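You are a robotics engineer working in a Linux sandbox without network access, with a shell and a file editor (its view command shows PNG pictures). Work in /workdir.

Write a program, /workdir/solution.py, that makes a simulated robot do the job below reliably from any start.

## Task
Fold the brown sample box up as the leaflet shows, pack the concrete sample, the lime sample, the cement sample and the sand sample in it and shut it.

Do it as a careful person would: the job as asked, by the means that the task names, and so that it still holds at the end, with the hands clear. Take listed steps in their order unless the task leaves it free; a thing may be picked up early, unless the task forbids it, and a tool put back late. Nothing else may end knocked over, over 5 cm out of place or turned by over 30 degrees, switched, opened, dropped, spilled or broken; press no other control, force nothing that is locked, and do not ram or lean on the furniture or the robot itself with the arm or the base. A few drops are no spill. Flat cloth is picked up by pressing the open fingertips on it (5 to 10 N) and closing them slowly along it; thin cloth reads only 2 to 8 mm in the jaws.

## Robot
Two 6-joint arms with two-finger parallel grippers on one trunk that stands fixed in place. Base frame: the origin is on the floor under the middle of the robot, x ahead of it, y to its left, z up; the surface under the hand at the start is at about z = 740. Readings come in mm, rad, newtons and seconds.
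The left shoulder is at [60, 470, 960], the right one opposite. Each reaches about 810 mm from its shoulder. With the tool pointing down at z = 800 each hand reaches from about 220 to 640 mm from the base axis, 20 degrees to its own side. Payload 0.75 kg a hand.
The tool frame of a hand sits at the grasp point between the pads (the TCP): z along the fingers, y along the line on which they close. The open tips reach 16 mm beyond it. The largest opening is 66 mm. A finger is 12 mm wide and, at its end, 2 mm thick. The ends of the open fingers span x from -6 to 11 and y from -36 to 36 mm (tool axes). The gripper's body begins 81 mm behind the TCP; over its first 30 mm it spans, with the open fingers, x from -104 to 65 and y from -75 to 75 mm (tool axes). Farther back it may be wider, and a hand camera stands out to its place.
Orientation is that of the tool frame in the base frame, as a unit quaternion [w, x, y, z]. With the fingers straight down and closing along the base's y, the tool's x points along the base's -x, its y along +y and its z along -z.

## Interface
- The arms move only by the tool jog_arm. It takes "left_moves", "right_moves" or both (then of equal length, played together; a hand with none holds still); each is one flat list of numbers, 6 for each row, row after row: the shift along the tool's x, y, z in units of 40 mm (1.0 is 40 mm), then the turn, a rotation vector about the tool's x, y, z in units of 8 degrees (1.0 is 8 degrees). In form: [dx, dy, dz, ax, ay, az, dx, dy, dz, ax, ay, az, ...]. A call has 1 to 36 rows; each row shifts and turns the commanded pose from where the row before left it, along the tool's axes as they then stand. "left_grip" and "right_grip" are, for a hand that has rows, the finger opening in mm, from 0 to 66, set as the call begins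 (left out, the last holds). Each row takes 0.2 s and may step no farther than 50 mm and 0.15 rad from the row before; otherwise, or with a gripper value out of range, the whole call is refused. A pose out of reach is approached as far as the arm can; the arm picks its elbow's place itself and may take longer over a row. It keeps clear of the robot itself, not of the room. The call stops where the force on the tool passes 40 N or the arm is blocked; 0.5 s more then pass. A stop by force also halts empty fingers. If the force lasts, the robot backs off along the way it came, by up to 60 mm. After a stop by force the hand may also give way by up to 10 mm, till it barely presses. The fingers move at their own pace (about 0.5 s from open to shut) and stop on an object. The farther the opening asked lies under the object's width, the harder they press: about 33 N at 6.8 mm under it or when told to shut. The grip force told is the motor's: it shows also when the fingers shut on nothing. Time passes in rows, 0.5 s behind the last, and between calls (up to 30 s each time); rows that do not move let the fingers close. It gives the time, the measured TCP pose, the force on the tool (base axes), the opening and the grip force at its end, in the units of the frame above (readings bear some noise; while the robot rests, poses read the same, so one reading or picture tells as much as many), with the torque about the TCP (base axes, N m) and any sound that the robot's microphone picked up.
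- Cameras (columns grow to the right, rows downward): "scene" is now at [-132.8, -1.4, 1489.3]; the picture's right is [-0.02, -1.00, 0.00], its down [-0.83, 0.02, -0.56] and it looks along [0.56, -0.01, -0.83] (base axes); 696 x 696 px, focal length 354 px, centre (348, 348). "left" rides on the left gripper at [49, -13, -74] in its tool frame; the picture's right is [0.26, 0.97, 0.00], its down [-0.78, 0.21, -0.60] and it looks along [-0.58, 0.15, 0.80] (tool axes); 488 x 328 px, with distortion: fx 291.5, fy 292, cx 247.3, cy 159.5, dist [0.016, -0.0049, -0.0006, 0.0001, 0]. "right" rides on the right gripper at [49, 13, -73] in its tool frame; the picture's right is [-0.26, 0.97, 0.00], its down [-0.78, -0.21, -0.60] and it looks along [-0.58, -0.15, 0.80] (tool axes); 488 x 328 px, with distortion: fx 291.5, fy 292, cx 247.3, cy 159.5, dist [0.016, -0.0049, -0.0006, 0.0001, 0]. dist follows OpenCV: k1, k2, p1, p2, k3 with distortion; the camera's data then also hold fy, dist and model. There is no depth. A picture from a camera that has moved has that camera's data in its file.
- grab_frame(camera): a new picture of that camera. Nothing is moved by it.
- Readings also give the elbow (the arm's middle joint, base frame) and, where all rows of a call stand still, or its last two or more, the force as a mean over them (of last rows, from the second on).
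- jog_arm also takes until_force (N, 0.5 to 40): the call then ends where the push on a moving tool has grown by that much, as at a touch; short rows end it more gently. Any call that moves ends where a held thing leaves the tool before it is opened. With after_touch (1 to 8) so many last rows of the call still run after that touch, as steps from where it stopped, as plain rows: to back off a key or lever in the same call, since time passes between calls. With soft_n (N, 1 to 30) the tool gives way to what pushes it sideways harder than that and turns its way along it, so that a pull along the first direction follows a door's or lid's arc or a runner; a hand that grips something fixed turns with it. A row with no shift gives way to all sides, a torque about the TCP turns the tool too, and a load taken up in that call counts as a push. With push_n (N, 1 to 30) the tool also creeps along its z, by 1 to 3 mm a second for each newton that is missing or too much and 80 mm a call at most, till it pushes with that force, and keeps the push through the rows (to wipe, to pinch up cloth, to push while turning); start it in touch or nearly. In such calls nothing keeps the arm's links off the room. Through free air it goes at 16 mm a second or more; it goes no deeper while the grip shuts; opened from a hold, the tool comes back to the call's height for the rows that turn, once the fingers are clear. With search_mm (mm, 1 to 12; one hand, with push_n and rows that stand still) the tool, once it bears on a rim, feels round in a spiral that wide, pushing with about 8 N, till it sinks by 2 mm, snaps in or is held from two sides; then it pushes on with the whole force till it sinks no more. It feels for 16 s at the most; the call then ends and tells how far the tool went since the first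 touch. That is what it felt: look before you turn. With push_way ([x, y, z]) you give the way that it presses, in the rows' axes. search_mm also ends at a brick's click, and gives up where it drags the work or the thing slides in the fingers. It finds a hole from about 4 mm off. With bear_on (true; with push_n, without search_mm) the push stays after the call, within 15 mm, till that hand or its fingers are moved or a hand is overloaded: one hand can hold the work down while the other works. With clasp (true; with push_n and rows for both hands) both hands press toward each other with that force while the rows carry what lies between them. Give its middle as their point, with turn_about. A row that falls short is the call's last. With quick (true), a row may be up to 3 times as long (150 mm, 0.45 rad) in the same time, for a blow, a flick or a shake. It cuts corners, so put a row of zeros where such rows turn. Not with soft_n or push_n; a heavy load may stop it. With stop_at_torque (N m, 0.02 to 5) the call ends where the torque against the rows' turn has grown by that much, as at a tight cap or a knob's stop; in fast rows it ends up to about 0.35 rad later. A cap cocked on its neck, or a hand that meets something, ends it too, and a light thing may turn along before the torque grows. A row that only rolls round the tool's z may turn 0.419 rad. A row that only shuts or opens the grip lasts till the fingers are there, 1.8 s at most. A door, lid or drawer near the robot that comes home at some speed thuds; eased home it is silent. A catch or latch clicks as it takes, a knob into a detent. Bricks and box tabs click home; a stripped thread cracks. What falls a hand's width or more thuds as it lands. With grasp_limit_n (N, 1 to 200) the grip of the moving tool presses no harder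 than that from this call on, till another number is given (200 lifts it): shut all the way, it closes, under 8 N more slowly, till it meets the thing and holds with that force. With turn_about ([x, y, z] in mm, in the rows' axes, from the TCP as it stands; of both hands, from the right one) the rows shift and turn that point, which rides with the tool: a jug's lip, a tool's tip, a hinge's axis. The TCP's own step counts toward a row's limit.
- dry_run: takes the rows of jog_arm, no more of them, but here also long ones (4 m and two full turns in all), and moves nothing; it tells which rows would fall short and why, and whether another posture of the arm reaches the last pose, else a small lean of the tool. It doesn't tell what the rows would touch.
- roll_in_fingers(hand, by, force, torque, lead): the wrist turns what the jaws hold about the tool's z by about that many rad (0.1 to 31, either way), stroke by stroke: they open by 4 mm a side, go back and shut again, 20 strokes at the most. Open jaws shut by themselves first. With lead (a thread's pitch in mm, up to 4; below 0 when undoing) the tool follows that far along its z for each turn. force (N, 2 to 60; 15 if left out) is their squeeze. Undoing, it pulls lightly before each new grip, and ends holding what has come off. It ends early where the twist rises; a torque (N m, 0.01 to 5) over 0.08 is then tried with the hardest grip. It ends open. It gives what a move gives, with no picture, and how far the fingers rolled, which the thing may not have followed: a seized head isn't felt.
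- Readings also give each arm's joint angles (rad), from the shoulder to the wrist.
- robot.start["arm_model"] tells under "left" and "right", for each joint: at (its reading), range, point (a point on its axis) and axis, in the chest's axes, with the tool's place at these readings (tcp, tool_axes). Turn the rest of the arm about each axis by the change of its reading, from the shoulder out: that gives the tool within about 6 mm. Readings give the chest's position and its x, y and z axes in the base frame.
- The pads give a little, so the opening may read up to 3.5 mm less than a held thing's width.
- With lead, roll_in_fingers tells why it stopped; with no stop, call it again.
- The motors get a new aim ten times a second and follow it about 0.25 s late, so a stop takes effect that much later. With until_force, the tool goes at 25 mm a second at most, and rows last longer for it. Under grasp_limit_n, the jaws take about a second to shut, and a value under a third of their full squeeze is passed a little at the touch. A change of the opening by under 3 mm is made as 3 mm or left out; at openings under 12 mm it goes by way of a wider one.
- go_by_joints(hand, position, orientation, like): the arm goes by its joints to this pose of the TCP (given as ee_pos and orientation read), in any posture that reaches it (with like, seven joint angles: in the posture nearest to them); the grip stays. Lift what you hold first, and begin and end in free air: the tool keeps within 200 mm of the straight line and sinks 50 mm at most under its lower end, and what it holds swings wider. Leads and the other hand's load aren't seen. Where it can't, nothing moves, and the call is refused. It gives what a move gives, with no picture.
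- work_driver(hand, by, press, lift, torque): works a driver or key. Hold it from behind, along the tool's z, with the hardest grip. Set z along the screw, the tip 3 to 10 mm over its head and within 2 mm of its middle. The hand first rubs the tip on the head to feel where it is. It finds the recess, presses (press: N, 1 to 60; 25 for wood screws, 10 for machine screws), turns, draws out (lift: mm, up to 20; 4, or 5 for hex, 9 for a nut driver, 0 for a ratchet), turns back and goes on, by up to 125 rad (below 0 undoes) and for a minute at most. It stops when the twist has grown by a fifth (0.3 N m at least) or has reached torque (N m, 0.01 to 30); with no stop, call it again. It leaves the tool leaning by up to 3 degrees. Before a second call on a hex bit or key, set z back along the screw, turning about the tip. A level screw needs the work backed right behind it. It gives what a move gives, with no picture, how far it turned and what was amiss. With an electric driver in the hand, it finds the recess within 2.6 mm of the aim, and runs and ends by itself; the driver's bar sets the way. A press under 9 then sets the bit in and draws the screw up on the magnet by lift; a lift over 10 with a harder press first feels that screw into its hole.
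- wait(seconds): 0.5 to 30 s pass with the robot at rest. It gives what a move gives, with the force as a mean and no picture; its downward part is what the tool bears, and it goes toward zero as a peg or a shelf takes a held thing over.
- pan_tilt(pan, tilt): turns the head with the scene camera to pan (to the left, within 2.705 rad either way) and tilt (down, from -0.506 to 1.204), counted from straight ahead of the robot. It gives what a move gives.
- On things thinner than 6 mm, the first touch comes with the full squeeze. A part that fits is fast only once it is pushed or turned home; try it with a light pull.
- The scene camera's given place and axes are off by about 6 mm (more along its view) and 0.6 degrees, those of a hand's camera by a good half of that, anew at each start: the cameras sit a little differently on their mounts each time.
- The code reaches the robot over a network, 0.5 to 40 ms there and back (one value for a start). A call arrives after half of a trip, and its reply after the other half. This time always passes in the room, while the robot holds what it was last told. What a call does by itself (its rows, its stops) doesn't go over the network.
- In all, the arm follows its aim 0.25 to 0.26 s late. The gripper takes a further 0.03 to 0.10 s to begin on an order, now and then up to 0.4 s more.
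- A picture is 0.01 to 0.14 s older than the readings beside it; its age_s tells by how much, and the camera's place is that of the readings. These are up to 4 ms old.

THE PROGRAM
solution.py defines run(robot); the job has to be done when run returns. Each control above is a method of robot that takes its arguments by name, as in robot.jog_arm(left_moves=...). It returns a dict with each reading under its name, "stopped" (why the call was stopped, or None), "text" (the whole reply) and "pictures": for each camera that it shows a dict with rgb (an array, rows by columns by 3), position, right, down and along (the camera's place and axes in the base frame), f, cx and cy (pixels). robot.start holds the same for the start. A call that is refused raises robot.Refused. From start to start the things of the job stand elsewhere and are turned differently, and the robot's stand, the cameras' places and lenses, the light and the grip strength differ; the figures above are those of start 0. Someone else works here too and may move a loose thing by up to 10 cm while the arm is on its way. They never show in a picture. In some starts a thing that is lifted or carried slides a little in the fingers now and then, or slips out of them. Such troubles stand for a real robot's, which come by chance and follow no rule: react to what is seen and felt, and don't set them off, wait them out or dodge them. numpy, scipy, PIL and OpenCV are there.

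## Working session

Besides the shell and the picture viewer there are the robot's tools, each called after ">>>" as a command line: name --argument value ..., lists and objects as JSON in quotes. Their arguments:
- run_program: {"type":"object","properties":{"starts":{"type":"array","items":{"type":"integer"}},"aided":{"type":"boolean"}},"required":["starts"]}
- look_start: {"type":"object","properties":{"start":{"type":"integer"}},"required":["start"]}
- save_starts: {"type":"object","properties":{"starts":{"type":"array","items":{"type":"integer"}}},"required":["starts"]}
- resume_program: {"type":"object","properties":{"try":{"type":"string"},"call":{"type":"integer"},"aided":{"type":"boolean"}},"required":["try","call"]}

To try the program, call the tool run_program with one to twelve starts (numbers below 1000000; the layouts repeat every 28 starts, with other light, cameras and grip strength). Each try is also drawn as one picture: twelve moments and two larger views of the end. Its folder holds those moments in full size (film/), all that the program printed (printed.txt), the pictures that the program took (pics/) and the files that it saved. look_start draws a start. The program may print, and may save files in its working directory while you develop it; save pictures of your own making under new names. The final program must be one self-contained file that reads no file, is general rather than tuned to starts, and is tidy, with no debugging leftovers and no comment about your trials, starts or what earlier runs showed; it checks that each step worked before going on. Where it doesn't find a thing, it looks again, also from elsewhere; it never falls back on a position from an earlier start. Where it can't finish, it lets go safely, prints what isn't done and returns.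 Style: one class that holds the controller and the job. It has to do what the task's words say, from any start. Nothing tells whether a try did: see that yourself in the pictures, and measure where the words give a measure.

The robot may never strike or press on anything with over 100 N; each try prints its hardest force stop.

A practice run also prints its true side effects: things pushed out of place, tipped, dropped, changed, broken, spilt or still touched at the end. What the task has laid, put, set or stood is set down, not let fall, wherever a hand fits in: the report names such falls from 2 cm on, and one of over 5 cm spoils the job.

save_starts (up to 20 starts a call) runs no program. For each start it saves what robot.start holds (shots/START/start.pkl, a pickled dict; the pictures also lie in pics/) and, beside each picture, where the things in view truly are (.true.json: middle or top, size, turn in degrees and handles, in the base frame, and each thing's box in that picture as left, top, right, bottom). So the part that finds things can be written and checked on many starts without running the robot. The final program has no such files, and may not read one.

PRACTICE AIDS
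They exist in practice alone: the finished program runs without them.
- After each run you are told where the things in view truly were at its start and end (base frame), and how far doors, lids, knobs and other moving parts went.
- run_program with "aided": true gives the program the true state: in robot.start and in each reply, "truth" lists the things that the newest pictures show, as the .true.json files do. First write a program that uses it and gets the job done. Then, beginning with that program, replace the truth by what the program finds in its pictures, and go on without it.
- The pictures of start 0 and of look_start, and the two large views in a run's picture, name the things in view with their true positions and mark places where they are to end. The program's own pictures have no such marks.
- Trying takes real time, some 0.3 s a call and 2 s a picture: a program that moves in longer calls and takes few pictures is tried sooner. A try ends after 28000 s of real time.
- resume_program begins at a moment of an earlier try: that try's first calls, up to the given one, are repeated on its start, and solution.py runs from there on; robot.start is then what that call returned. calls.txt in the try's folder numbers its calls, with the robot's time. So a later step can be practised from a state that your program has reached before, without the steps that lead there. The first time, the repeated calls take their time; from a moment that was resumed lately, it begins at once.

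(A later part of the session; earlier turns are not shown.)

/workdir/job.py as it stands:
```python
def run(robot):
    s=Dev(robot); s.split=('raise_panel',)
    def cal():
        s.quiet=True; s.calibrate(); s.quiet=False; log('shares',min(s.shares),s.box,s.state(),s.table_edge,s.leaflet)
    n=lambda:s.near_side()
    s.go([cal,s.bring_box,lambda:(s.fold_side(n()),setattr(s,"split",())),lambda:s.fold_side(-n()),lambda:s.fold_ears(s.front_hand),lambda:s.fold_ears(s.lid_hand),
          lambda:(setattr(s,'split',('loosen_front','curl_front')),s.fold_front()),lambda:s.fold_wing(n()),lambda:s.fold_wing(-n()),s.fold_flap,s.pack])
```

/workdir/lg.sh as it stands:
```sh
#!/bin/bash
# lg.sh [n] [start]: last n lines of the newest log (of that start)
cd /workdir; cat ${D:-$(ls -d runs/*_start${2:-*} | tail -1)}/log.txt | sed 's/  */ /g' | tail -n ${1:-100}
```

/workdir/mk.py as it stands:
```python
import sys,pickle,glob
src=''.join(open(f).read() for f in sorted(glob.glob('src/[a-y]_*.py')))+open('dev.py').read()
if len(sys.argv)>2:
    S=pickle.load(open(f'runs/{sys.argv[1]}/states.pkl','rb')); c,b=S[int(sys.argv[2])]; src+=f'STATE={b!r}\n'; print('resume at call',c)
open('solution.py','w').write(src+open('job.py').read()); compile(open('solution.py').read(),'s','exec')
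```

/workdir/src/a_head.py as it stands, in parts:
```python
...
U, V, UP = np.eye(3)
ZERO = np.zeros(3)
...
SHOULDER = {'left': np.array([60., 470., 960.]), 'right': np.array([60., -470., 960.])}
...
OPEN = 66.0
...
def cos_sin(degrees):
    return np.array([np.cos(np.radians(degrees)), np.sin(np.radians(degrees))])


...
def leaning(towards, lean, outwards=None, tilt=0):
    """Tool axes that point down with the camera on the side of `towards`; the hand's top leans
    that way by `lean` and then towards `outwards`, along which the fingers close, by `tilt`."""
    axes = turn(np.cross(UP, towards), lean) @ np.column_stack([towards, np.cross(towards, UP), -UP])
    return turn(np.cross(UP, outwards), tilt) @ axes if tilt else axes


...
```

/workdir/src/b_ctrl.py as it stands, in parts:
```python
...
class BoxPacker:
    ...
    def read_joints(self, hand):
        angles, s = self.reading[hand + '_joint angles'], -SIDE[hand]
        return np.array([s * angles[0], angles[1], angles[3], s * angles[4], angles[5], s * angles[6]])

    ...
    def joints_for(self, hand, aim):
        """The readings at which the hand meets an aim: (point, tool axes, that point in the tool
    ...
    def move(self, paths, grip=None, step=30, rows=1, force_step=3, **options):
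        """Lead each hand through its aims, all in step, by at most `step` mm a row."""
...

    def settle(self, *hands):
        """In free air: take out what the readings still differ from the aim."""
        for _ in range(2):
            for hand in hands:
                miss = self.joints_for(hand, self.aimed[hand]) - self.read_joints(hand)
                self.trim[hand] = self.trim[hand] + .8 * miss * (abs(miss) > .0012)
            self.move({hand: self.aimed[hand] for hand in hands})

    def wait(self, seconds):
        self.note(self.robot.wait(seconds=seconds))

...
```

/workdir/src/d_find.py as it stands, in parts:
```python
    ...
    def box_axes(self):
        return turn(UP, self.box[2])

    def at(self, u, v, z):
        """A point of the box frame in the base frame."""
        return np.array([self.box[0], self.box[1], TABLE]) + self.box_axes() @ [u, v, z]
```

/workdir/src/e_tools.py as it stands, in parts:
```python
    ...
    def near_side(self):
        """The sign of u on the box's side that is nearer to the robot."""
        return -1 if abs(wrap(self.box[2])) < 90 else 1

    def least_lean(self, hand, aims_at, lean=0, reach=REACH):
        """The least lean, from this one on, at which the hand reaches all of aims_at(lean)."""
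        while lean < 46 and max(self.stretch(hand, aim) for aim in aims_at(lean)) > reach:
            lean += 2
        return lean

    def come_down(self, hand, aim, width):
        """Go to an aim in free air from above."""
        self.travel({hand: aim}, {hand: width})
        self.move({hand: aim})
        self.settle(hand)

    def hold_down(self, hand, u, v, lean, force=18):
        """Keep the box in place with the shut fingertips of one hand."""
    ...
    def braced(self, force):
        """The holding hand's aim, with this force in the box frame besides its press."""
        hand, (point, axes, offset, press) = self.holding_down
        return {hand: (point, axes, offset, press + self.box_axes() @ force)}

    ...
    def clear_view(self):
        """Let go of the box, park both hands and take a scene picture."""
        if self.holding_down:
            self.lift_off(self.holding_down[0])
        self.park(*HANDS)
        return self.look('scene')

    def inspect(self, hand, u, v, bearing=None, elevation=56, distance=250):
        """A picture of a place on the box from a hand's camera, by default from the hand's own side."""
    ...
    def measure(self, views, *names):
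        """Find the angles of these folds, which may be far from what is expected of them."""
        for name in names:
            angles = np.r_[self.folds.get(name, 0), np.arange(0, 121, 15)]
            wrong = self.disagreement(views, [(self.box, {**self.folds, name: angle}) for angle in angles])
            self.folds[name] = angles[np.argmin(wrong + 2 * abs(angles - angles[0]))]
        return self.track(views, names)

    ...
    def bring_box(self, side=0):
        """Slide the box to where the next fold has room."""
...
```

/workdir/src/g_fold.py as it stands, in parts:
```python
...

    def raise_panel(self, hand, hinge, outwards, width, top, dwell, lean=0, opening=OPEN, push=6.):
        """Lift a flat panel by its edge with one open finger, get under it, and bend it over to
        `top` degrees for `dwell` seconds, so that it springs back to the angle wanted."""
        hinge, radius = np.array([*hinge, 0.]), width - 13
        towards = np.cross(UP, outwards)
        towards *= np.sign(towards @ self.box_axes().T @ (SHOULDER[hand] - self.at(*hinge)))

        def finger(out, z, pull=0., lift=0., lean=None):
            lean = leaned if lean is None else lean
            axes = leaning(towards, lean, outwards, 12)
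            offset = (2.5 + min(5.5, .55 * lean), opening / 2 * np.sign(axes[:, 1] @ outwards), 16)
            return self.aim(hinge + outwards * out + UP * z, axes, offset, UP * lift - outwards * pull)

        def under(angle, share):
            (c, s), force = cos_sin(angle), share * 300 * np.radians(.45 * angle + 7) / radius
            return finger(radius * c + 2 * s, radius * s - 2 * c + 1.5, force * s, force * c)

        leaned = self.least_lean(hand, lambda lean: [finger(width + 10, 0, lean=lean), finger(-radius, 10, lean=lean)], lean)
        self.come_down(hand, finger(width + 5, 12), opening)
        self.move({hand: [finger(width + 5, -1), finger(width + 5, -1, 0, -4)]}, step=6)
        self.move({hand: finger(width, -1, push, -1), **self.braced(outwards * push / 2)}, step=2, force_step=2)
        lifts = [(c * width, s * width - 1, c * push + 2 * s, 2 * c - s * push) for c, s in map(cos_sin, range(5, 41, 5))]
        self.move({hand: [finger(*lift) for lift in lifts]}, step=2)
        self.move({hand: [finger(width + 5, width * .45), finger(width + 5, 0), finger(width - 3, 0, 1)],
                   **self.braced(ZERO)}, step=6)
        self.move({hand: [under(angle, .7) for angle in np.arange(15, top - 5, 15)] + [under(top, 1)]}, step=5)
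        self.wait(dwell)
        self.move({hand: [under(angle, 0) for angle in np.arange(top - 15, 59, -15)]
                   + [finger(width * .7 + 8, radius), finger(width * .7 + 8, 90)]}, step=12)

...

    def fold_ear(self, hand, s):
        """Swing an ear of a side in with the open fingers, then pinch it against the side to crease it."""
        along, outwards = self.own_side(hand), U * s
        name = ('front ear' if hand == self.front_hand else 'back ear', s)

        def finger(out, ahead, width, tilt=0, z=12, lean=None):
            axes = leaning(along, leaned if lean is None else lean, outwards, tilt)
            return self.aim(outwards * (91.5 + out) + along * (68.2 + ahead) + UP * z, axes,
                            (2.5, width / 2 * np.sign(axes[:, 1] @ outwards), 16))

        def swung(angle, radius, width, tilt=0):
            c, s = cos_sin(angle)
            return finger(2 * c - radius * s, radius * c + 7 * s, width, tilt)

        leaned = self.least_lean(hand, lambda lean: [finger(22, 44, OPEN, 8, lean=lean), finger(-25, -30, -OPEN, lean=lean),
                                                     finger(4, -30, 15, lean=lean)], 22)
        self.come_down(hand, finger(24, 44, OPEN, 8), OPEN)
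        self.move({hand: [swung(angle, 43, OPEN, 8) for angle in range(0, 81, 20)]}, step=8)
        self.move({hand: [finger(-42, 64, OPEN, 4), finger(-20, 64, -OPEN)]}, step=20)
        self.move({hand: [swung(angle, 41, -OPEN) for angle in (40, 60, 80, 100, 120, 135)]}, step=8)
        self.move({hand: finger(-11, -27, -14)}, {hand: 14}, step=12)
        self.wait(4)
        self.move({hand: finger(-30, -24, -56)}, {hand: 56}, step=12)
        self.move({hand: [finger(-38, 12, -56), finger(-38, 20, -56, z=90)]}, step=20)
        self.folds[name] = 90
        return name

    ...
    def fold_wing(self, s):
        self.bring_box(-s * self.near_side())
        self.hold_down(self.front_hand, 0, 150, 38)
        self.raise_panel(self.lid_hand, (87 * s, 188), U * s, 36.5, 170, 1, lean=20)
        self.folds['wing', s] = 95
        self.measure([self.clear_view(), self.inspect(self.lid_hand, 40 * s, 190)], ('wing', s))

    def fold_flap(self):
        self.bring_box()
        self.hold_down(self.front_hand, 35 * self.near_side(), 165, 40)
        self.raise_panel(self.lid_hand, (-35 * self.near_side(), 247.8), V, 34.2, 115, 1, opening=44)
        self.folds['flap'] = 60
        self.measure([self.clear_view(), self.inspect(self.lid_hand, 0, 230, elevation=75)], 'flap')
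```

```bash
cd /workdir && sed -n 50,72p lib2.py; sed -n 116,134p lib2.py; cat job_lid.py | head -30; cat runs/029_start0/log.txt | head -60 | sed 's/  */ /g'
```

```text
    def holdF(s,F):
        h,tip,R,f=s.holder; return {h:s.W(tip,R,(8,0,16),-UP*f+F)}
    def fold(s,h,name,c,n,w,top,dwell,k,a=12,fend=0,r=None,bmin=0,push=5):
        c=np.array([*c,0.]); t=np.cross(UP,n); t=t*np.sign(t@(s.sh(h)-c)); b=bmin; r=r or w-13
        def T(d,z,fn=0,fz=0):
            R=lean(t,b,n,a); return s.W(c+n*d+UP*z,R,(2.5+5.5*min(1,b/10),33*np.sign(R[:,1]@n),16),n*fn+UP*fz)
        while max(s.reach(h,T(w+10,0)),s.reach(h,T(-r,10)))>585 and b<46: b+=2
        s.mv(**{h:[s.rise(h),T(w+9,110),T(w+9,15)],h+'_grip':66},step=40,tag=f'fold b{b}')
        s.mv(**{h:[T(w+8,-1),T(w+8,-1,0,-4)]},step=8,tag='table')
        s.mv(**{h:T(w,-1,-push,-4)},**s.holdF(n*push/2),step=2,tag='edge')
        L=[T(w,-1,-push,0)]
        for g in (5,10,15,20,25,30,35,40):
            co,si=cs(g); L.append(T(w*co,w*si-1,-push*co-2*si,-push*si+2*co))
        s.mv(**{h:L},step=2,tag='lift')
        def A(g,f):
            co,si=cs(g); return T(r*co+2*si,r*si-2*co+1.5,-si*f,co*f)
        M=lambda g:k*np.radians(.45*g+7)/r*1000
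        s.mv(**{h:[T(w+5,w*.45),T(w+5,0),T(w-3,0,-1)]},**s.holdF(0*n),step=6,tag='under')
        s.mv(**{h:[A(g,M(g)*.7) for g in (15,30,45,60)]},step=5,tag='mid')
        s.mv(**{h:[A(g,M(g)*.7) for g in np.arange(75,top-5,15)]+[A(top,M(top)*.8+fend)]},step=6,tag='over')
        assert s.T[name]['now']>top-25
        s.wait(dwell)
        s.mv(**{h:[A(g,0) for g in np.arange(top-15,74,-15)]+[T(w*.6+8,r),T(w*.6+8,100)]},step=12,tag='free')
        s.mv(**{h:[T(-68.2,14,0,0)],h+'_grip':40},n=3,tag='open')
        s.mv(**{h:[T(-68.2,100,0,0)]},tag='up')
    def aim(s,h,w):
        s.at=getattr(s,'at',{}); s.at[h]=(w[0]-w[1]@w[2],w[1])
        return super().aim(h,w)
    def mv(s,**kw):
        w={h:kw.get(h+'_grip',s.last[h+'_width']) for h in SH}; P={h:(s.des[h][0]-s.des[h][1]@s.des[h][2],s.des[h][1]) for h in SH}
        tg={h:(kw[h] if isinstance(kw[h],list) else [kw[h]]) for h in SH if h in kw}; best=(999,999,999)
        for k in range(max(len(v) for v in tg.values())):
            Q=dict(P)
            for h,v in tg.items(): p,R,off,_=v[min(k,len(v)-1)]; Q[h]=(p-R@off,R)
            for t in (.25,.5,.75,1):
                M={h:(P[h][0]+(Q[h][0]-P[h][0])*t,P[h][1]@Rot.from_rotvec(Rot.from_matrix(P[h][1].T@Q[h][1]).as_rotvec()*t).as_matrix()) for h in SH}
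                pts={h:M[h][0]+cloud(h,w[h])@M[h][1].T for h in SH}; A=np.vstack([pts[h][:NBODY] for h in tg])
                best=np.minimum(best,(cKDTree(pts['left']).query(pts['right'])[0].min(),A[:,2].min()-740,np.hypot(np.maximum(A[:,0]-175,0),np.maximum(A[:,2]-833,0)).min()))
            P=Q
        if min(best)<25: kw['tag']=kw.get('tag','')+f' CLEAR{best.round(0)}'
        super().mv(**kw)
from scipy.spatial import cKDTree
def run(robot):
    b=D(robot); F,L=b.F,b.L
    s=b
    def s12():
        s.mv(**{F:s.park(F)},step=45)
        s.carry(L,'lime sample',(480,400,0),zc=25); s.carry(L,'sand sample',(330,400,0),zc=25)
    def s13():
        s.setbox(); s.hold(F,-45,185,b=44,f=18); s.setbox()
        s.fold(L,'right lid wing',(87,188),U,36.5,172,1,.2,bmin=20,fend=3,push=6)
    def s14():
        s.mv(**{L:s.park(L)},step=45)
        s.setbox(); s.hold(F,45,185,b=44,f=18); s.setbox()
        s.fold(L,'left lid wing',(-87,188),-U,36.5,172,1,.2,bmin=20,fend=3,push=6)
    def s15():
        s.mv(**{L:s.park(L)},step=45)
        s.setbox(); s.hold(F,0,150,b=44,f=18); s.setbox()
        s.fold(L,'lid flap',(0,247.8),V,34.2,115,1,.3,push=6)
        s.release(); s.mv(**{L:s.park(L),F:s.park(F)},step=45)
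    b.go([0]*12+[s12,s13,s14,s15])
=== stage 12 begins after call 119
[388] r at[-26.8 -267.9 219.7] e[-1.4 1.2 -0.3] r[0. 0. 0.] F[4. 3. -1.] w39.4 box[388.0, -65.0, 742.0] -6.0 t0 wt=88 fw=89 iw=92 ls=89 rs=89 lbe=92 
[391] pick l at[2.8 315.8 11.9] e[-1.6 -1.1 -0.1] r[-0. 0. 0.] F[1. -1. 2.] w66.1 box[388.0, -65.0, 742.0] -6.0 t0 rbe=94 lbe=92 wt=88 fw=89 iw=92 
[394] grip l at[1.2 315.1 9.9] e[-3.2 -1.8 -2.1] r[-0. 0. 0.] F[-0. -0. 3.] w45.5 box[388.0, -65.0, 742.0] -6.0 t0 rbe=94 lbe=92 wt=88 fw=89 iw=92 
[396] carry l at[30.4 471.6 11.2] e[-4.2 -2.2 -2.8] r[-1. 0. 0.] F[-3. -0. 2.] w45.5 box[388.0, -65.0, 742.0] -6.0 t0 wt=88 fw=89 iw=92 ls=89 rs=89 
[397] drop l at[30.3 471.1 9.6] e[-4.2 -2.6 -3.4] r[-1. 0. 0.] F[-2. 0. 3.] w54.5 box[388.0, -65.0, 742.0] -6.0 t0 wt=88 fw=89 iw=92 ls=89 rs=89 
[399] up l at[29.7 471.6 104.3] e[-4.8 -2.1 -5.7] r[-1. 0. -0.] F[0. -1. -4.] w54.5 box[388.0, -65.0, 742.0] -6.0 t0 wt=88 fw=89 iw=92 ls=89 rs=89 lbe=92 
[402] pick l at[-116.7 271.9 12.2] e[-2.7 -0.2 0.2] r[-0. -0. 0.] F[1. -0. 2.] w65.5 box[388.0, -65.0, 742.0] -6.0 t0 lbe=92 wt=88 rbe=94 ls=89 fw=89 
[404] grip l at[-116.9 272.6 10.5] e[-2.9 0.4 -1.5] r[-0. -0. 0.] F[1. -0. 6.] w45.5 box[388.0, -65.0, 742.0] -6.0 t0 lbe=92 wt=88 rbe=94 ls=89 fw=89 
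[407] carry l at[-118. 453. 12.6] e[-3.6 -2.5 -1.4] r[-1. -0. -0.] F[1. -1. 2.] w45.5 box[388.0, -65.0, 742.0] -6.0 t0 wt=88 fw=89 iw=92 ls=89 rs=89 
[408] drop l at[-119.1 453.3 11.1] e[-4.8 -2.1 -1.9] r[-1. 0. -0.] F[-2. -0. 2.] w54.5 box[388.0, -65.0, 742.0] -6.0 t0 wt=88 fw=89 iw=92 ls=89 rs=89 
[409] up l at[-117.5 454. 108.3] e[-3.1 -1.5 -1.7] r[-1. -0. -0.] F[-0. -1. -5.] w54.5 box[388.0, -65.0, 742.0] -6.0 t0 wt=88 fw=89 iw=92 ls=89 rs=89 lbe=92 
=== stage 13 begins after call 130
[414] hold b44 r at[-45.2 186.5 24.9] e[-0.2 1.5 -3.1] r[-0. -0. 0.] F[-4. -8. 4.] w0.0 box[388.0, -65.0, 742.0] -6.0 t0 lbe=92 rbe=94 ls=89 rs=89 iw=92 
[416] press CLEAR[192. 23. 102.] r at[-44.1 185.7 -1.3] e[0.9 0.7 -4.3] r[-1. -3. 3.] F[3. 8. 19.] w0.0 box[388.0, -65.0, 742.0] -6.0 t0 lbe=92 rbe=94 ls=89 rs=89 iw=92 
[422] fold b20 l at[129.9 187.1 12.8] e[-2.6 -0.9 -2.2] r[-0. 0. 0.] F[2. -1. 2.] w65.5 box[388.0, -66.0, 742.0] -6.0 t0 lbe=92 rbe=94 ls=89 rs=89 iw=92 
[423] table l at[130.1 187.6 0.4] e[-1.4 -0.4 1.4] r[-0. -0. -0.] F[-3. 2. 14.] w64.4 box[388.0, -66.0, 742.0] -6.0 t0 lbe=92 rbe=94 ls=89 rs=89 iw=92 
[424] edge CLEAR[45. 23. 102.] l at[121.9 187.9 0.8] e[-1.6 -0.1 1.8] r[-1. 0. -0.] F[24. -5. -0.] w66.1 r at[-44.5 185.3 -1.1] e[0.5 0.3 -4.1] r[-2. -3. 3.] F[-7. -2. 24.] w0.0 box[388.0, -66.0, 742.0] -6.0 t0 lbe=92 rbe=94 ls=89 rs=89 iw=92 
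[428] lift l at[112.5 189.8 23.1] e[-2.5 1.8 0.7] r[-1. 1. 0.] F[22. -5. 0.] w66.1 box[388.0, -65.0, 742.0] -6.0 t0 rlw=40 lbe=92 rbe=94 ls=89 rs=89 iw=92 
[431] under CLEAR[43. 23. 102.] l at[120.6 188.8 0.9] e[0.1 0.8 0.9] r[-1. -0. 0.] F[15. -4. -1.] w65.8 r at[-46.1 185.7 -1.3] e[-1.1 0.7 -4.3] r[-2. -3. 3.] F[3. 6. 21.] w0.0 box[388.0, -65.0, 742.0] -6.0 t0 rlw=16 lbe=92 rbe=94 ls=89 rs=89 iw=92 
[433] mid l at[99.8 188.6 22.9] e[-0.7 0.6 2.1] r[-1. 1. 1.] F[16. -4. -1.] w66.1 box[388.0, -65.0, 742.0] -6.0 t0 rlw=64 lbe=92 rbe=94 ls=89 rs=89 iw=92 
[437] over CLEAR[13. 70. 215.] l at[52.7 182.3 6.8] e[-11.3 -5.7 0. ] r[1. -0. -2.] F[3. -2. 24.] w64.1 box[388.0, -65.0, 742.0] -6.0 t0 rlw=172 lbe=92 rbe=94 ls=89 rs=89 iw=92 
[438] wait l at[52.6 182.3 6.8] e[-11.4 -5.7 0. ] r[1. 0. -3.] F[3. -2. 25.] w64.1 r at[-46. 185.6 -1.4] e[-1. 0.6 -4.4] r[-2. -3. 3.] F[2. 7. 20.] w0.0 box[388.0, -65.0, 742.0] -6.0 t0 rlw=172 lbe=92 rbe=94 ls=89 rs=89 iw=92 
[443] free CLEAR[13. 72. 216.] l at[112.7 189.6 91.4] e[-4.2 1.6 -8.6] r[0. 1. 0.] F[1. -1. -4.] w65.5 box[388.0, -65.0, 742.0] -6.0 t0 rlw=98 lbe=92 rbe=94 ls=89 rs=89 iw=92 
=== stage 14 begins after call 141
[447] l at[-102.2 387.7 219.7] e[-3.2 1. -0.3] r[-1. -0. 0.] F[5. -2. -0.] w65.5 box[388.0, -65.0, 742.0] -6.0 t0 lbe=92 rlw=98 rbe=94 ls=89 rs=89 iw=92 
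[449] release CLEAR[127. 23. 102.] r at[-48.3 185.6 93.2] e[-3.3 0.6 -9.8] r[-1. 0. 0.] F[1. -0. -4.] w0.0 box[388.0, -65.0, 742.0] -6.0 t0 lbe=92 rlw=98 rbe=94 ls=89 rs=89 wt=88 
[451] hold b48 r at[47.9 185.6 25.3] e[2.9 0.6 -2.7] r[-0. -0. 0.] F[-4. -5. 4.] w0.0 box[388.0, -65.0, 742.0] -6.0 t0 rlw=98 rbe=94 lbe=92 rs=89 ls=89 iw=92 
[454] press CLEAR[196. 16. 191.] r at[51.1 179.8 -2.4] e[6.1 -5.2 -5.4] r[-3. -5. 3.] F[6. 8. 22.] w0.0 box[388.0, -65.0, 742.0] -6.0 t0 rlw=98 rbe=96 lbe=92 rs=89 ls=89 iw=92 
[458] fold b20 l at[-134.6 188.4 15.5] e[-2.1 0.4 0.5] r[-0. -0. -0.] F[1. -1. 2.] w65.5 box[388.0, -65.0, 742.0] -6.0 t0 rlw=98 rbe=96 lbe=92 rs=89 ls=89 iw=92 
[460] table l at[-133.6 189.1 0.8] e[-2.1 1.1 1.8] r[-0. -0. -0.] F[-9. 11. 18.] w66.1 box[388.0, -65.0, 742.0] -6.0 t0 rlw=98 rbe=96 lbe=92 rs=89 ls=89 iw=92 
[461] edge CLEAR[51. 16. 41.] l at[-133.5 189.3 0.8] e[-10. 1.3 1.8] r[-0. 0. -1.] F[-16. 10. 18.] w66.1 r at[43.6 182.3 -2.4] e[-1.4 -2.7 -5.4] r[-3. -4. 3.] F[3. 4. 24.] w0.0 box[388.0, -65.0, 742.0] -6.0 t0 rlw=98 rbe=94 lbe=92 rs=89 ls=89 iw=92 
[465] lift l at[-110.5 194. 21.4] e[4.4 6. -1. ] r[-0. -1. 1.] F[-1. 2. -6.] w65.5 box[388.0, -65.0, 742.0] -6.0 t0 rlw=98 rbe=94 lbe=92 rs=89 ls=89 iw=92 
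[467] under CLEAR[49. 16. 42.] l at[-140.9 184. 0.7] e[-20.4 -4. 0.7] r[-0. 1. -2.] F[-10. 9. 13.] w66.1 r at[65.1 171.8 -2.2] e[20.1 -13.2 -5.2] r[-3. -5. 2.] F[4. 7. 21.] w0.0 box[388.0, -65.0, 742.0] -6.0 t0 rlw=87 rbe=113 lbe=92 rs=89 ls=89 iw=92 
[470] mid l at[-105.2 187.3 22.8] e[-4.7 -0.7 1.9] r[-1. 0. 0.] F[-1. -0. -5.] w65.5 box[388.0, -65.0, 742.0] -6.0 t0 rlw=86 rbe=113 lbe=92 rs=89 ls=89 iw=92 
[473] over CLEAR[21. 65. 75.] l at[-74.5 194.7 3. ] e[-10.5 6.7 -3.7] r[1. 0. -2.] F[-6. 8. 20.] w65.8 box[388.0, -65.0, 742.0] -6.0 t0 rlw=86 rbe=114 lbe=92 rs=89 ls=89 iw=92 
```

View /workdir/runs/035_start17/film.png

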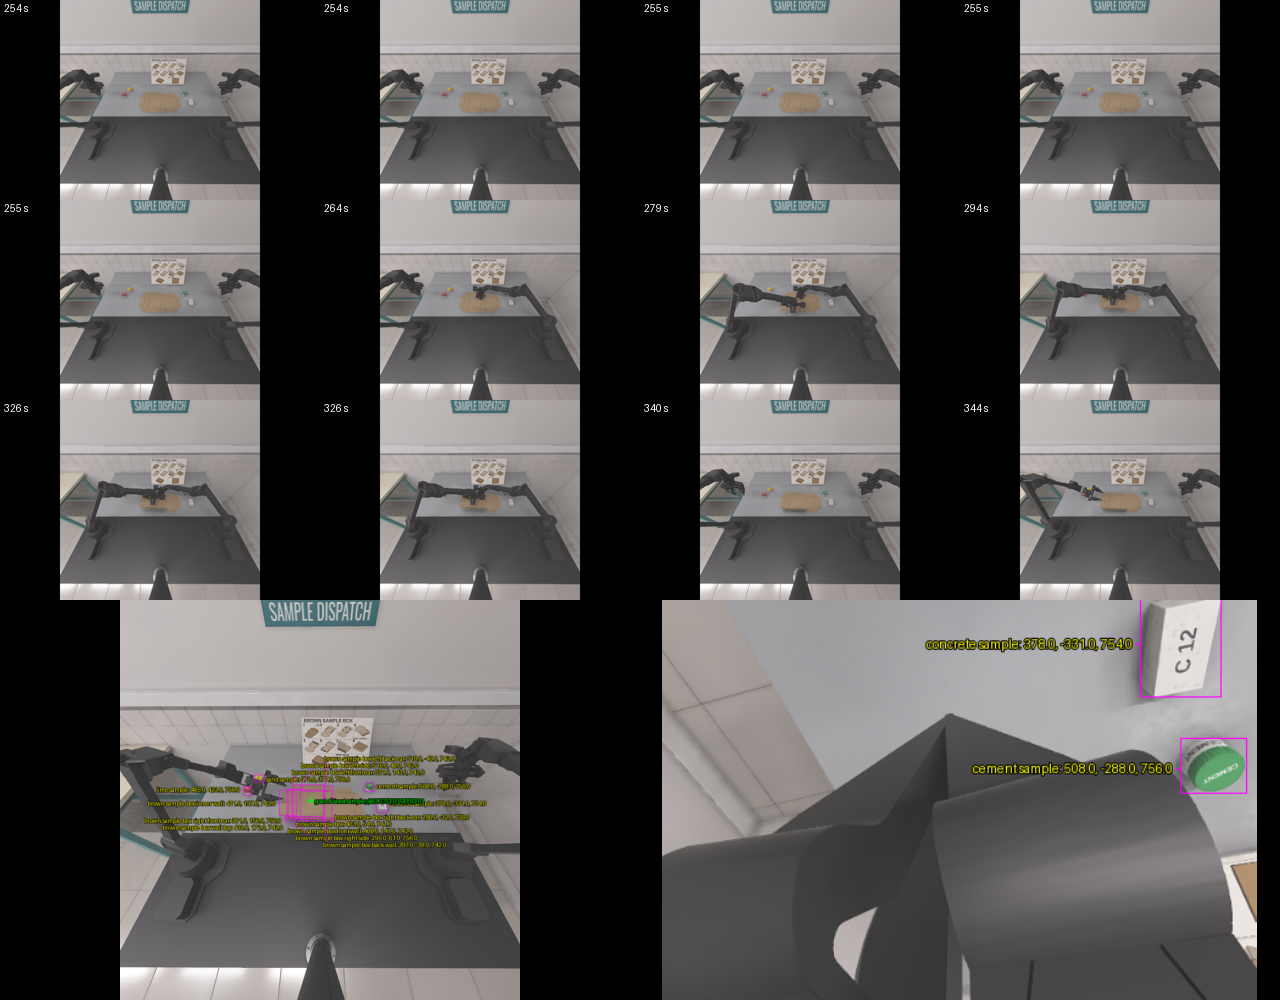

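```bash
cd /workdir && python3 - <<'E'
s=open('src/b_ctrl.py').read()
s=s.replace('''    def settle(self, *hands):
        """In free air: take out what the readings still differ from the aim."""
        for _ in range(2):
            for hand in hands:
                miss = self.joints_for(hand, self.aimed[hand]) - self.read_joints(hand)
                self.trim[hand] = self.trim[hand] + .8 * miss * (abs(miss) > .0012)
            self.move({hand: self.aimed[hand] for hand in hands})
''','''    def make_up(self, hand):
        """From now on, add to the hand's commands most of what its readings differ from the aim."""
        miss = self.joints_for(hand, self.aimed[hand]) - self.read_joints(hand)
        self.trim[hand] = self.trim[hand] + .8 * miss * (abs(miss) > .0012)

    def settle(self, *hands):
        """In free air: bring the hands exactly to their aims."""
        for _ in range(2):
            for hand in hands:
                self.make_up(hand)
            self.move({hand: self.aimed[hand] for hand in hands})

    def lead(self, hand, aims, step=6):
        """Lead a hand through aims against a springy load, making up for its miss at each."""
        for aim in aims:
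            self.make_up(hand)
            self.move({hand: aim}, step=step)
''')
open('src/b_ctrl.py','w').write(s)
s=open('src/g_fold.py').read()
s=s.replace('''        def finger(out, z, pull=0., lift=0., lean=None):
            lean = leaned if lean is None else lean
            axes = leaning(towards, lean, outwards, 12)''','''        def finger(out, z, pull=0., lift=0., tilt=12, lean=None):
            lean = leaned if lean is None else lean
            axes = leaning(towards, lean, outwards, tilt)''')
s=s.replace('''            return finger(radius * c + 2 * s, radius * s - 2 * c + 1.5, force * s, force * c)
''','''            return finger(radius * c + 2 * s, radius * s - 2 * c + 1.5, force * s, force * c,
                          np.interp(angle, (60, 140), (12, 24)))
''')
s=s.replace('''        self.move({hand: [under(angle, .7) for angle in np.arange(15, top - 5, 15)] + [under(top, 1)]}, step=5)
        self.wait(dwell)
''','''        self.move({hand: [under(angle, .5) for angle in (15, 30, 45)]}, step=5)
        self.lead(hand, [under(angle, .5) for angle in [*range(60, top - 5, 15), top, top, top]])
        self.wait(dwell)
        self.trim[hand] = np.zeros(6)
''')
open('src/g_fold.py','w').write(s)
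E
sed -i "s/s.split=('raise_panel',)/s.split=()/" job.py
python3 mk.py 033_start17 2
```

```text
resume at call 122
```

>>> resume_program --try "033_start17" --call 122 --aided true

```text
start 17: the program ran to its end; ended at 646 s after 214 calls; force stops 1, the hardest at 40 N; side effects: parcel is still touched; parcel front is still touched; parcel inner is still touched; picture: runs/036_start17/film.png
truly, at the start (base frame, mm): brown sample box middle [391.0, 48.0, 741.0], turned 176.0 degrees; concrete sample middle [378.0, -331.0, 754.0], turned 176.0 degrees; brown sample box inside top [391.0, 46.0, 743.0], turned 176.0 degrees; lime sample middle [557.0, 234.0, 756.0], turned 34.0 degrees; cement sample middle [508.0, -288.0, 756.0], turned -67.0 degrees; sand sample middle [570.0, 377.0, 756.0], turned -175.0 degrees; brown sample box lid middle [377.0, -133.0, 741.0], turned to 0.0 degrees (shut 90.0, open 0.0); brown sample box lid flap middle [371.0, -216.0, 741.0], turned to 0.0 degrees (shut 90.0, open 0.0); brown sample box wall top middle [400.0, 166.0, 741.0], turned to -0.0 degrees (shut 90.0, open 0.0); brown sample box inner wall middle [402.0, 190.0, 741.0], turned to 0.0 degrees (shut 90.0, open 0.0); brown sample box front wall middle [398.0, 141.0, 741.0], turned to -0.0 degrees (shut 90.0, open 0.0); brown sample box left lid wing middle [480.0, -143.0, 741.0], turned to 0.0 degrees (shut 90.0, open 0.0); brown sample box right front ear middle [285.0, 152.0, 741.0], turned to -0.0 degrees (shut 90.0, open 0.0); brown sample box right lid wing middle [274.0, -128.0, 741.0], turned to 0.0 degrees (shut 90.0, open 0.0); brown sample box back wall middle [384.0, -45.0, 741.0], turned to -0.0 degrees (shut 90.0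, open 0.0); brown sample box left front ear middle [511.0, 135.0, 741.0], turned to -0.0 degrees (shut 90.0, open 0.0)
truly, at the end (base frame, mm): brown sample box middle [404.0, 49.0, 741.0], turned 178.0 degrees; concrete sample middle [378.0, -331.0, 754.0], turned 176.0 degrees; brown sample box inside top [404.0, 47.0, 743.0], turned 178.0 degrees; lime sample middle [485.0, 423.0, 756.0], turned 64.0 degrees; cement sample middle [515.0, -321.0, 756.0], turned -67.0 degrees; sand sample middle [570.0, 377.0, 756.0], turned -175.0 degrees; brown sample box inner wall middle [406.0, 98.0, 781.0], turned to 18.4 degrees (shut 90.0, open 0.0); brown sample box wall top middle [407.0, 122.0, 785.0], turned to 89.3 degrees (shut 90.0, open 0.0); brown sample box front wall middle [407.0, 123.0, 763.0], turned to 83.8 degrees (shut 90.0, open 0.0); brown sample box back wall middle [401.0, -44.0, 742.0], turned to 0.3 degrees (shut 90.0, open 0.0); brown sample box left back ear middle [469.0, -21.0, 763.0], turned to 91.4 degrees (shut 90.0, open 0.0); brown sample box right back ear middle [335.0, -15.0, 762.0], turned to 94.3 degrees (shut 90.0, open 0.0); brown sample box left front ear middle [471.0, 115.0, 763.0], turned to 89.4 degrees (shut 90.0, open 0.0); brown sample box right front ear middle [342.0, 113.0, 762.0], turned to 103.4 degrees (shut 90.0, open 0.0); brown sample box left side middle [496.0, 46.0, 763.0], turned to 89.2 degrees (shut 90.0, open 0.0); brown sample box right side middle [313.0, 52.0, 763.0], turned to 91.9 degrees (shut 90.0, open 0.0)
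truly, parts that move: brown sample box lid turns from 90 (shut) to 0 (open) degrees: 0 at the start, -0.2 to 0.4 on the way, -0.2 at the end; brown sample box lid flap turns from 90 (shut) to 0 (open) degrees: 0 at the start, 0 to 0.1 on the way, 0.1 at the end; brown sample box wall top turns from 90 (shut) to 0 (open) degrees: -0 at the start, -0 to 92.4 on the way, 89.3 at the end; brown sample box inner wall turns from 90 (shut) to 0 (open) degrees: 0 at the start, -0.8 to 18.4 on the way, 18.4 at the end; brown sample box front wall turns from 90 (shut) to 0 (open) degrees: -0 at the start, -0.1 to 83.8 on the way, 83.8 at the end; brown sample box left lid wing turns from 90 (shut) to 0 (open) degrees: 0 at the start, 0 to 0.1 on the way, 0.1 at the end; brown sample box right front ear turns from 90 (shut) to 0 (open) degrees: -0 at the start, -7.5 to 163.9 on the way, 103.4 at the end; brown sample box right lid wing turns from 90 (shut) to 0 (open) degrees: 0 at the start, 0 to 0.1 on the way, 0.1 at the end
```

```bash
cd /workdir && ./lg.sh 200 | cut -c1-170
```

```text
=== stage 2 after call 123
track ['scene'] 1.00 [406.5 65. 177.5] 
[264] hold_down r(-53,14,3)e(-3,4,0)w0F(-3,-7,20) 
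track ['scene'] 0.99 [406.2 64.4 177.5] 
travel box(400,63,177.0,t0) 
[273] raise_panel l(141,-3,0)e(0,-3,1)F(1,-2,17) 
[275] raise_panel l(134,-2,0)e(-1,-2,1)F(18,-6,6) r(-53,13,3)e(-2,4,0)w0F(-7,-6,18) 
[278] raise_panel l(127,-2,22)e(2,-2,-5)F(13,-1,-3) box(401,62,177.0,t0) S+=30 
[281] raise_panel l(131,-1,1)e(-1,-1,1)F(7,-7,4) r(-54,15,2)e(-4,5,-1)w0F(-4,-6,20) S+=9 
[283] raise_panel l(126,0,16)e(11,0,-6)F(7,-1,-7) box(402,61,177.0,t0) S+=31 
[284] lead l(101,3,36)e(-8,3,8)F(4,1,-4) box(403,60,178.0,t0) S+=71 
[284] lead l(94,-2,34)e(-7,-2,3)F(3,5,1) S+=81 
[285] lead l(87,-4,33)e(-7,-4,0)F(4,1,2) S+=95 
[286] lead l(79,-4,31)e(-6,-4,-1)F(3,3,6) S+=108 
[287] lead l(74,-5,28)e(-3,-5,-1)F(4,0,5) S+=118 
[288] lead l(68,-5,23)e(-3,-5,-2)F(3,-2,7) S+=134 
[289] lead l(67,-5,22)e(-2,-5,0)F(4,-5,12) S+=137 FE+=-4 BE+=-4 
[290] lead l(67,-3,21)e(-1,-3,-1)F(2,-5,10) S+=138 FE+=-8 BE+=-7 
[290] lead l(70,2,20)e(2,2,-2)F(1,1,4) S+=136 BE+=-5 FE+=-5 
wait30 box(403,59,178.0,t0) S+=134 BE+=-2 FE+=-2 
[324] raise_panel l(128,-3,87)e(-2,-3,-3) S+=79 
[326] lift_off r(-57,20,24)e(-1,3,-4)w0 box(401,54,177.0,t0) 
track ['scene', 'left'] 1.00 [406.6 55.7 177.3] ('side', 1)=80 
=== stage 3 after call 157
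track ['scene'] 1.00 [406.6 54.3 177.6] 
[345] carry r(-120,334,99)e(1,-1,0) 
[347] carry r(-123,334,53)e(0,-1,-1) 
[349] carry r(-124,334,19)e(-1,0,0) 
[352] carry r(-124,335,18)e(-1,1,-1)w46 
[353] carry r(-123,335,58)e(-1,0,-3)w46 
[356] carry r(-130,368,37)e(-1,-1,4)w46 
[359] carry r(-132,368,21)e(-3,-1,2)w46F(-1,0,2) 
[360] carry r(-132,368,19)e(-3,-1,0)w56F(2,1,2) 
[362] carry r(-132,369,79)e(-3,0,-1)w56 
track ['scene'] 1.00 [406.6 54.2 177.6] 
[374] hold_down r(48,12,2)e(-2,2,-1)w0F(-2,-6,17) box(401,53,177.0,t0) 
track ['scene'] 1.02 [406.6 53.9 177.7] 
travel box(400,53,177.0,t0) 
[383] raise_panel l(-140,-1,-1)e(1,-1,0)F(10,-4,11) 
[385] raise_panel l(-132,-2,-1)e(3,-2,0)F(-23,6,-2) r(48,11,2)e(-2,2,0)w0F(4,-1,22) 
[388] raise_panel l(-124,-9,23)e(1,-9,-5)F(-22,6,-3) box(398,55,179.0,t0) S-=33 
[391] raise_panel l(-136,-6,-1)e(-3,-6,-1)F(-15,6,-3) r(51,11,1)e(0,1,-1)w0F(-1,-3,20) S-=10 
[393] raise_panel l(-119,-6,20)e(-4,-6,-2)F(-17,7,-7) box(397,56,180.0,t0) S-=41 
[394] lead l(-112,-6,28)e(-4,-6,0)F(-15,3,-5) S-=54 
[394] lead l(-95,1,30)e(6,1,-1)F(-12,2,-3) box(397,56,179.0,t0) S-=77 
[395] lead l(-90,1,32)e(4,1,-1)F(-15,4,-3) S-=88 
[396] lead l(-80,2,31)e(5,2,-1)F(-9,1,-1) S-=105 
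[397] lead l(-72,2,26)e(6,2,-4)F(-2,-2,5) S-=124 
[398] lead l(-68,3,23)e(3,3,-2)F(2,-2,7) S-=134 
[399] lead l(-66,3,22)e(2,3,0)F(-4,2,6) BE-=-2 FE-=-2 
[400] lead l(-67,3,22)e(2,3,0)F(-4,4,6) S-=136 BE-=-3 FE-=-3 
[400] lead l(-67,1,22)e(2,1,0)F(3,1,6) BE-=-4 FE-=-4 
wait30 box(397,56,180.0,t0) S-=137 
[434] raise_panel l(-131,-2,81)e(-1,-2,-9) S-=82 BE-=-1 FE-=-1 
[436] lift_off r(52,13,25)e(1,2,-3)w0 box(395,53,180.0,t0) 
track ['scene', 'left'] 1.00 [401.2 54.8 179.9] ('side', -1)=84 
=== stage 4 after call 214
track ['scene'] 1.00 [401.1 53.3 180. ] 
[458] hold_down r(-1,100,3)e(-1,0,0)w0F(2,4,22) 
track ['scene'] 1.01 [401.1 53.7 180.1] 
[467] fold_ear l(51,-84,13)e(1,-1,1) box(396,53,180.0,t0) FE+=78 S+=80 
[470] fold_ear l(73,-133,14)e(2,0,2) FE+=37 
[473] fold_ear l(61,-46,12)e(0,-1,0) FE+=132 S+=75 
[474] fold_ear l(82,-41,12)e(1,0,0)w14 FE+=164 S+=81 
wait4 
[480] fold_ear l(63,-44,10)e(2,0,-2)w56 FE+=136 S+=79 
[482] fold_ear l(58,-86,88)e(4,2,-2)w56 FE+=95 S+=78 
[490] fold_ear l(-55,-86,15)e(-5,-4,3) FE-=74 S-=79 
[492] fold_ear l(-73,-134,15)e(-1,-2,3) FE-=35 
[496] fold_ear l(-62,-48,13)e(-1,-4,1) box(399,52,178.0,t0) FE-=125 S-=77 
[497] fold_ear l(-85,-46,12)e(-5,-4,0)w12 FE-=160 S-=90 
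wait4 
[502] fold_ear l(-60,-45,11)e(1,-1,-1)w56 box(399,52,179.0,t0) FE-=127 S-=83 
[504] fold_ear l(-53,-89,88)e(1,-1,-2)w56 FE-=93 S-=82 
[506] lift_off r(0,102,23)e(3,1,-5)w0 box(399,52,178.0,t0) 
track ['scene', 'left'] 1.02 [404.7 53.9 178.7] ('front ear', 1)=90 ('front ear', -1)=93 
track ['scene', 'left'] 1.02 [405. 53.9 178.7] ('side', 1)=78 ('side', -1)=85 
=== stage 5 after call 251
track ['scene'] 0.99 [405.4 53.1 178.6] 
[528] hold_down l(0,-51,3)e(0,-1,0)w0F(5,-2,22) box(400,52,178.0,t0) 
track ['scene'] 1.02 [405.7 52.8 178.5] 
[538] fold_ear r(49,83,11)e(0,1,-1) BE+=76 S+=80 
[540] fold_ear r(72,133,10)e(0,0,-2) BE+=36 
[543] fold_ear r(59,46,9)e(-2,2,-3) BE+=130 S+=74 
[545] fold_ear r(82,41,9)e(1,-1,-3)w14 BE+=164 S+=81 
wait4 
[550] fold_ear r(62,45,5)e(1,1,-7)w56 BE+=134 S+=78 
[552] fold_ear r(55,88,86)e(2,0,-4)w56 BE+=94 S+=76 
[560] fold_ear r(-52,84,15)e(-3,1,3) BE-=77 S-=79 
[562] fold_ear r(-71,131,17)e(0,-1,5) BE-=36 
[566] fold_ear r(-63,44,16)e(-2,0,4) box(401,52,178.0,t0) BE-=132 S-=76 
[567] fold_ear r(-82,42,11)e(-2,1,-1)w15 BE-=161 S-=84 
wait4 
[572] fold_ear r(-61,42,12)e(1,-2,0)w56 BE-=134 S-=83 
[574] fold_ear r(-52,88,89)e(2,0,-1)w56 BE-=92 
[576] lift_off l(2,-51,25)e(2,0,-3)w0 box(402,51,178.0,t0) 
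track ['scene', 'right'] 0.99 [408.3 51.6 178.5] ('back ear', 1)=90 ('back ear', -1)=91 
track ['scene', 'right'] 0.99 [408.7 51.5 178.4] ('side', 1)=77 ('side', -1)=85 
=== stage 6 after call 288
track ['scene'] 1.00 [408.6 51.4 178.5] 
[600] hold_down r(-2,54,2)e(-2,-1,-1)w0F(-2,-4,24) box(403,51,178.0,t0) 
track ['scene'] 0.99 [408.9 51.5 178.5] 
settle box(403,50,178.0,t0) 
[607] loosen_front l(-2,-168,0)e(-2,0,1) 
[608] loosen_front l(-2,-168,-1)e(-2,0,0)F(4,-2,8) 
[609] loosen_front l(0,-162,0)e(0,1,1)F(9,-18,10) r(-1,55,2)e(-2,0,-1)w0F(0,5,25) box(402,50,178.0,t0) 
[610] loosen_front l(0,-162,0)e(0,-2,-5)F(-2,-14,-7) box(403,50,178.0,t0) 
[611] loosen_front l(0,-162,4)e(0,-1,-6)F(-1,-14,-6) fw=3 
[612] loosen_front l(0,-161,11)e(0,-2,-5)F(0,-15,-5) iw=4 wt=5 
[613] loosen_front l(0,-160,18)e(0,-2,-4)F(1,-14,-3) iw=8 wt=9 
[614] loosen_front l(0,-157,23)e(0,-1,-4)F(1,-14,-3) iw=11 wt=11 fw=4 
[616] loosen_front l(0,-155,29)e(0,-1,-3)F(1,-14,-1) iw=14 wt=15 fw=6 
[617] loosen_front l(0,-144,38)e(0,7,1)F(-1,-9,0) iw=15 wt=38 fw=1 
[618] loosen_front l(-1,-139,43)e(-1,9,1)F(-4,-6,-1) wt=45 
[619] loosen_front l(1,-134,47)e(1,11,1)F(-4,-5,-2) wt=49 fw=5 
[620] loosen_front l(0,-130,51)e(0,11,1)F(-3,-5,-3) box(402,50,178.0,t0) iw=13 wt=51 fw=9 
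[621] loosen_front l(0,-155,71)e(0,-3,-4) r(-2,55,3)e(-2,0,0)w0F(-1,-3,25) box(402,50,179.0,t0) iw=-1 wt=22 fw=0 
[622] loosen_front l(0,-180,56)e(0,-2,-4) r(-2,55,2)e(-2,0,-1)w0F(0,-3,24) 
track ['scene'] 0.97 [409.1 51.1 178.6] 
[624] curl_front l(0,-175,27)e(0,-2,-3)w0 
[625] curl_front l(-2,-174,12)e(-2,-1,0)w0 
[627] curl_front l(-1,-170,3)e(-1,1,1)w0 
[628] curl_front l(0,-155,4)e(0,-2,2)w0F(9,-9,7) box(403,49,178.0,t0) 
[629] curl_front l(0,-152,13)e(0,-1,-1)w0F(0,-2,-5) iw=2 wt=26 fw=3 
[630] curl_front l(1,-145,26)e(1,0,-1)w0F(0,0,-6) iw=4 wt=32 fw=8 
[632] curl_front l(0,-139,38)e(0,0,-1)w0F(1,0,-7) iw=5 wt=37 fw=12 
[633] curl_front l(0,-127,53)e(0,0,-2)w0F(1,-2,-8) iw=7 wt=42 fw=21 
[635] curl_front l(-1,-105,70)e(-1,-1,-2)w0F(-1,-2,-5) wt=44 fw=39 
[636] curl_front l(0,-86,77)e(0,0,1)w0F(6,-6,2) iw=8 wt=46 fw=52 
[638] curl_front l(-1,-60,74)e(-1,2,2)w0F(6,-6,3) wt=47 fw=73 
[640] curl_front l(0,-43,60)e(0,1,1)w0F(5,-5,5) iw=10 wt=68 fw=79 FE+=98 
[641] curl_front l(0,-41,61)e(0,4,2)w16F(-8,6,2) wt=65 fw=82 FE-=90 FE+=100 S+=77 
[642] curl_front l(1,-40,61)e(1,4,2)w41F(-7,6,2) iw=9 wt=64 fw=84 FE-=91 
[643] curl_front l(2,-38,42)e(2,1,2)w41F(7,-3,6) wt=91 iw=13 fw=82 FE-=90 FE+=104 S-=89 S+=90 
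[645] curl_front l(2,-38,39)e(2,8,15)w40F(12,-4,20) wt=92 iw=16 S+=92 
[646] curl_front l(-3,-57,55)e(0,0,0)w40 box(404,49,178.0,t0) iw=18 wt=89 fw=84 FE+=103 stopped in row 4 (left hand): the force on the tool passed its limit at 40 N (the 
most recent call last):
 File "solution.py", line 1358, in move
 try: super().move(paths, *a, **k)
 ~~~~~~~~~~~~^^^^^^^^^^^^^^^^
 File "solution.py", line 355, in move
 self.jog(poses, options)
 ~~~~~~~~^^^^^^^^^^^^^^^^
 File "solution.py", line 376, in jog
 raise RuntimeError(self.reading['stopped'])
RuntimeError: stopped in row 4 (left hand): the force on the tool passed its limit at 40 N (the readings are from after the stop); the commanded pose is now the measured 
```

```bash
cd /workdir && python3 - <<'E'
s=open('src/g_fold.py').read()
a=s.index('    def raise_panel'); b=s.index('    def fold_ear(')
s=s[:a]+'''    def raise_panel(self, hand, name, hinge, outwards, width, top, dwell, lean=0, opening=OPEN, push=6.):
        """Get one open finger under a panel, lifting it by its edge first if it lies flat, and bend
        it over to `top` degrees for `dwell` seconds, so that it springs back to the angle wanted."""
        hinge, radius, now = np.array([*hinge, 0.]), width - 13, self.folds.get(name, 0)
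        towards = np.cross(UP, outwards)
        towards *= np.sign(towards @ self.box_axes().T @ (SHOULDER[hand] - self.at(*hinge)))

        def finger(out, z, pull=0., lift=0., tilt=12, lean=None):
            lean = leaned if lean is None else lean
            axes = leaning(towards, lean, outwards, tilt)
            offset = (2.5 + min(5.5, .55 * lean), opening / 2 * np.sign(axes[:, 1] @ outwards), 16)
            return self.aim(hinge + outwards * out + UP * z, axes, offset, UP * lift - outwards * pull)

        def under(angle, share):
            (c, s), force = cos_sin(angle), share * 300 * np.radians(.45 * angle + 7) / radius
            return finger(radius * c + 2 * s, radius * s - 2 * c + 1.5, force * s, force * c,
                          np.interp(angle, (60, 140), (12, 24)))

        leaned = self.least_lean(hand, lambda lean: [finger(width + 10, 0, lean=lean), finger(-radius, 10, lean=lean)], lean)
        if now < 12:
            self.come_down(hand, finger(width + 5, 12), opening)
            self.move({hand: [finger(width + 5, -1), finger(width + 5, -1, 0, -4)]}, step=6)
            self.move({hand: finger(width, -1, push, -1), **self.braced(outwards * push / 2)}, step=2, force_step=2)
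            lifts = [(c * width, s * width - 1, c * push + 2 * s, 2 * c - s * push)
                     for c, s in map(cos_sin, range(5, 46, 5))]
            self.move({hand: [finger(*lift) for lift in lifts]}, step=2)
            self.move({hand: finger(width + 5, width * .45), **self.braced(ZERO)}, step=6)
        else:
            self.come_down(hand, finger(width * cos_sin(min(now, 90))[0] + 10, 12), opening)
        if now < 40:
            self.move({hand: [finger(width + 5, 0), finger(width - 3, 0, 1)]
                       + [under(angle, .5) for angle in (15, 30, 45)]}, step=5)
        angles = [*range(int(max(60, now)), int(top) - 5, 15), top, top, top]
        self.lead(hand, [under(angle, .5) for angle in angles])
        self.wait(dwell)
        self.trim[hand] = np.zeros(6)
        self.move({hand: [under(angle, 0) for angle in np.arange(top - 15, 59, -15)]
                   + [finger(width * .7 + 8, radius), finger(width * .7 + 8, 90)]}, step=12)

    def fold_side(self, s):
        name = 'side', s
        self.bring_box(-s * self.near_side())
        self.hold_down(self.lid_hand, -50 * s, 10, 38)
        self.raise_panel(self.front_hand, name, (91.5 * s, 0), U * s, 44, 152, 30)
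        self.folds[name] = 86
        self.measure([self.clear_view(), self.inspect(self.front_hand, 40 * s, -20)], name)
        if self.folds[name] < 78:
            raise RuntimeError('a side has not come up')

'''+s[b:]
s=s.replace('''        name = ('front ear' if hand == self.front_hand else 'back ear', s)
''','''        name, gap = (('front ear', s), 20) if hand == self.front_hand else (('back ear', s), 15)
''')
s=s.replace("self.move({hand: finger(-11, -27, -14)}, {hand: 14}, step=12)\n        self.wait(4)","self.move({hand: finger(3 - gap, -27, -gap)}, {hand: gap}, step=12)\n        self.wait(3)")
s=s.replace("self.raise_panel(self.lid_hand, (87 * s","self.raise_panel(self.lid_hand, ('wing', s), (87 * s").replace("self.raise_panel(self.lid_hand, (-35","self.raise_panel(self.lid_hand, 'flap', (-35")
open('src/g_fold.py','w').write(s)
E
python3 mk.py 033_start17 2
```

```text
resume at call 122
```

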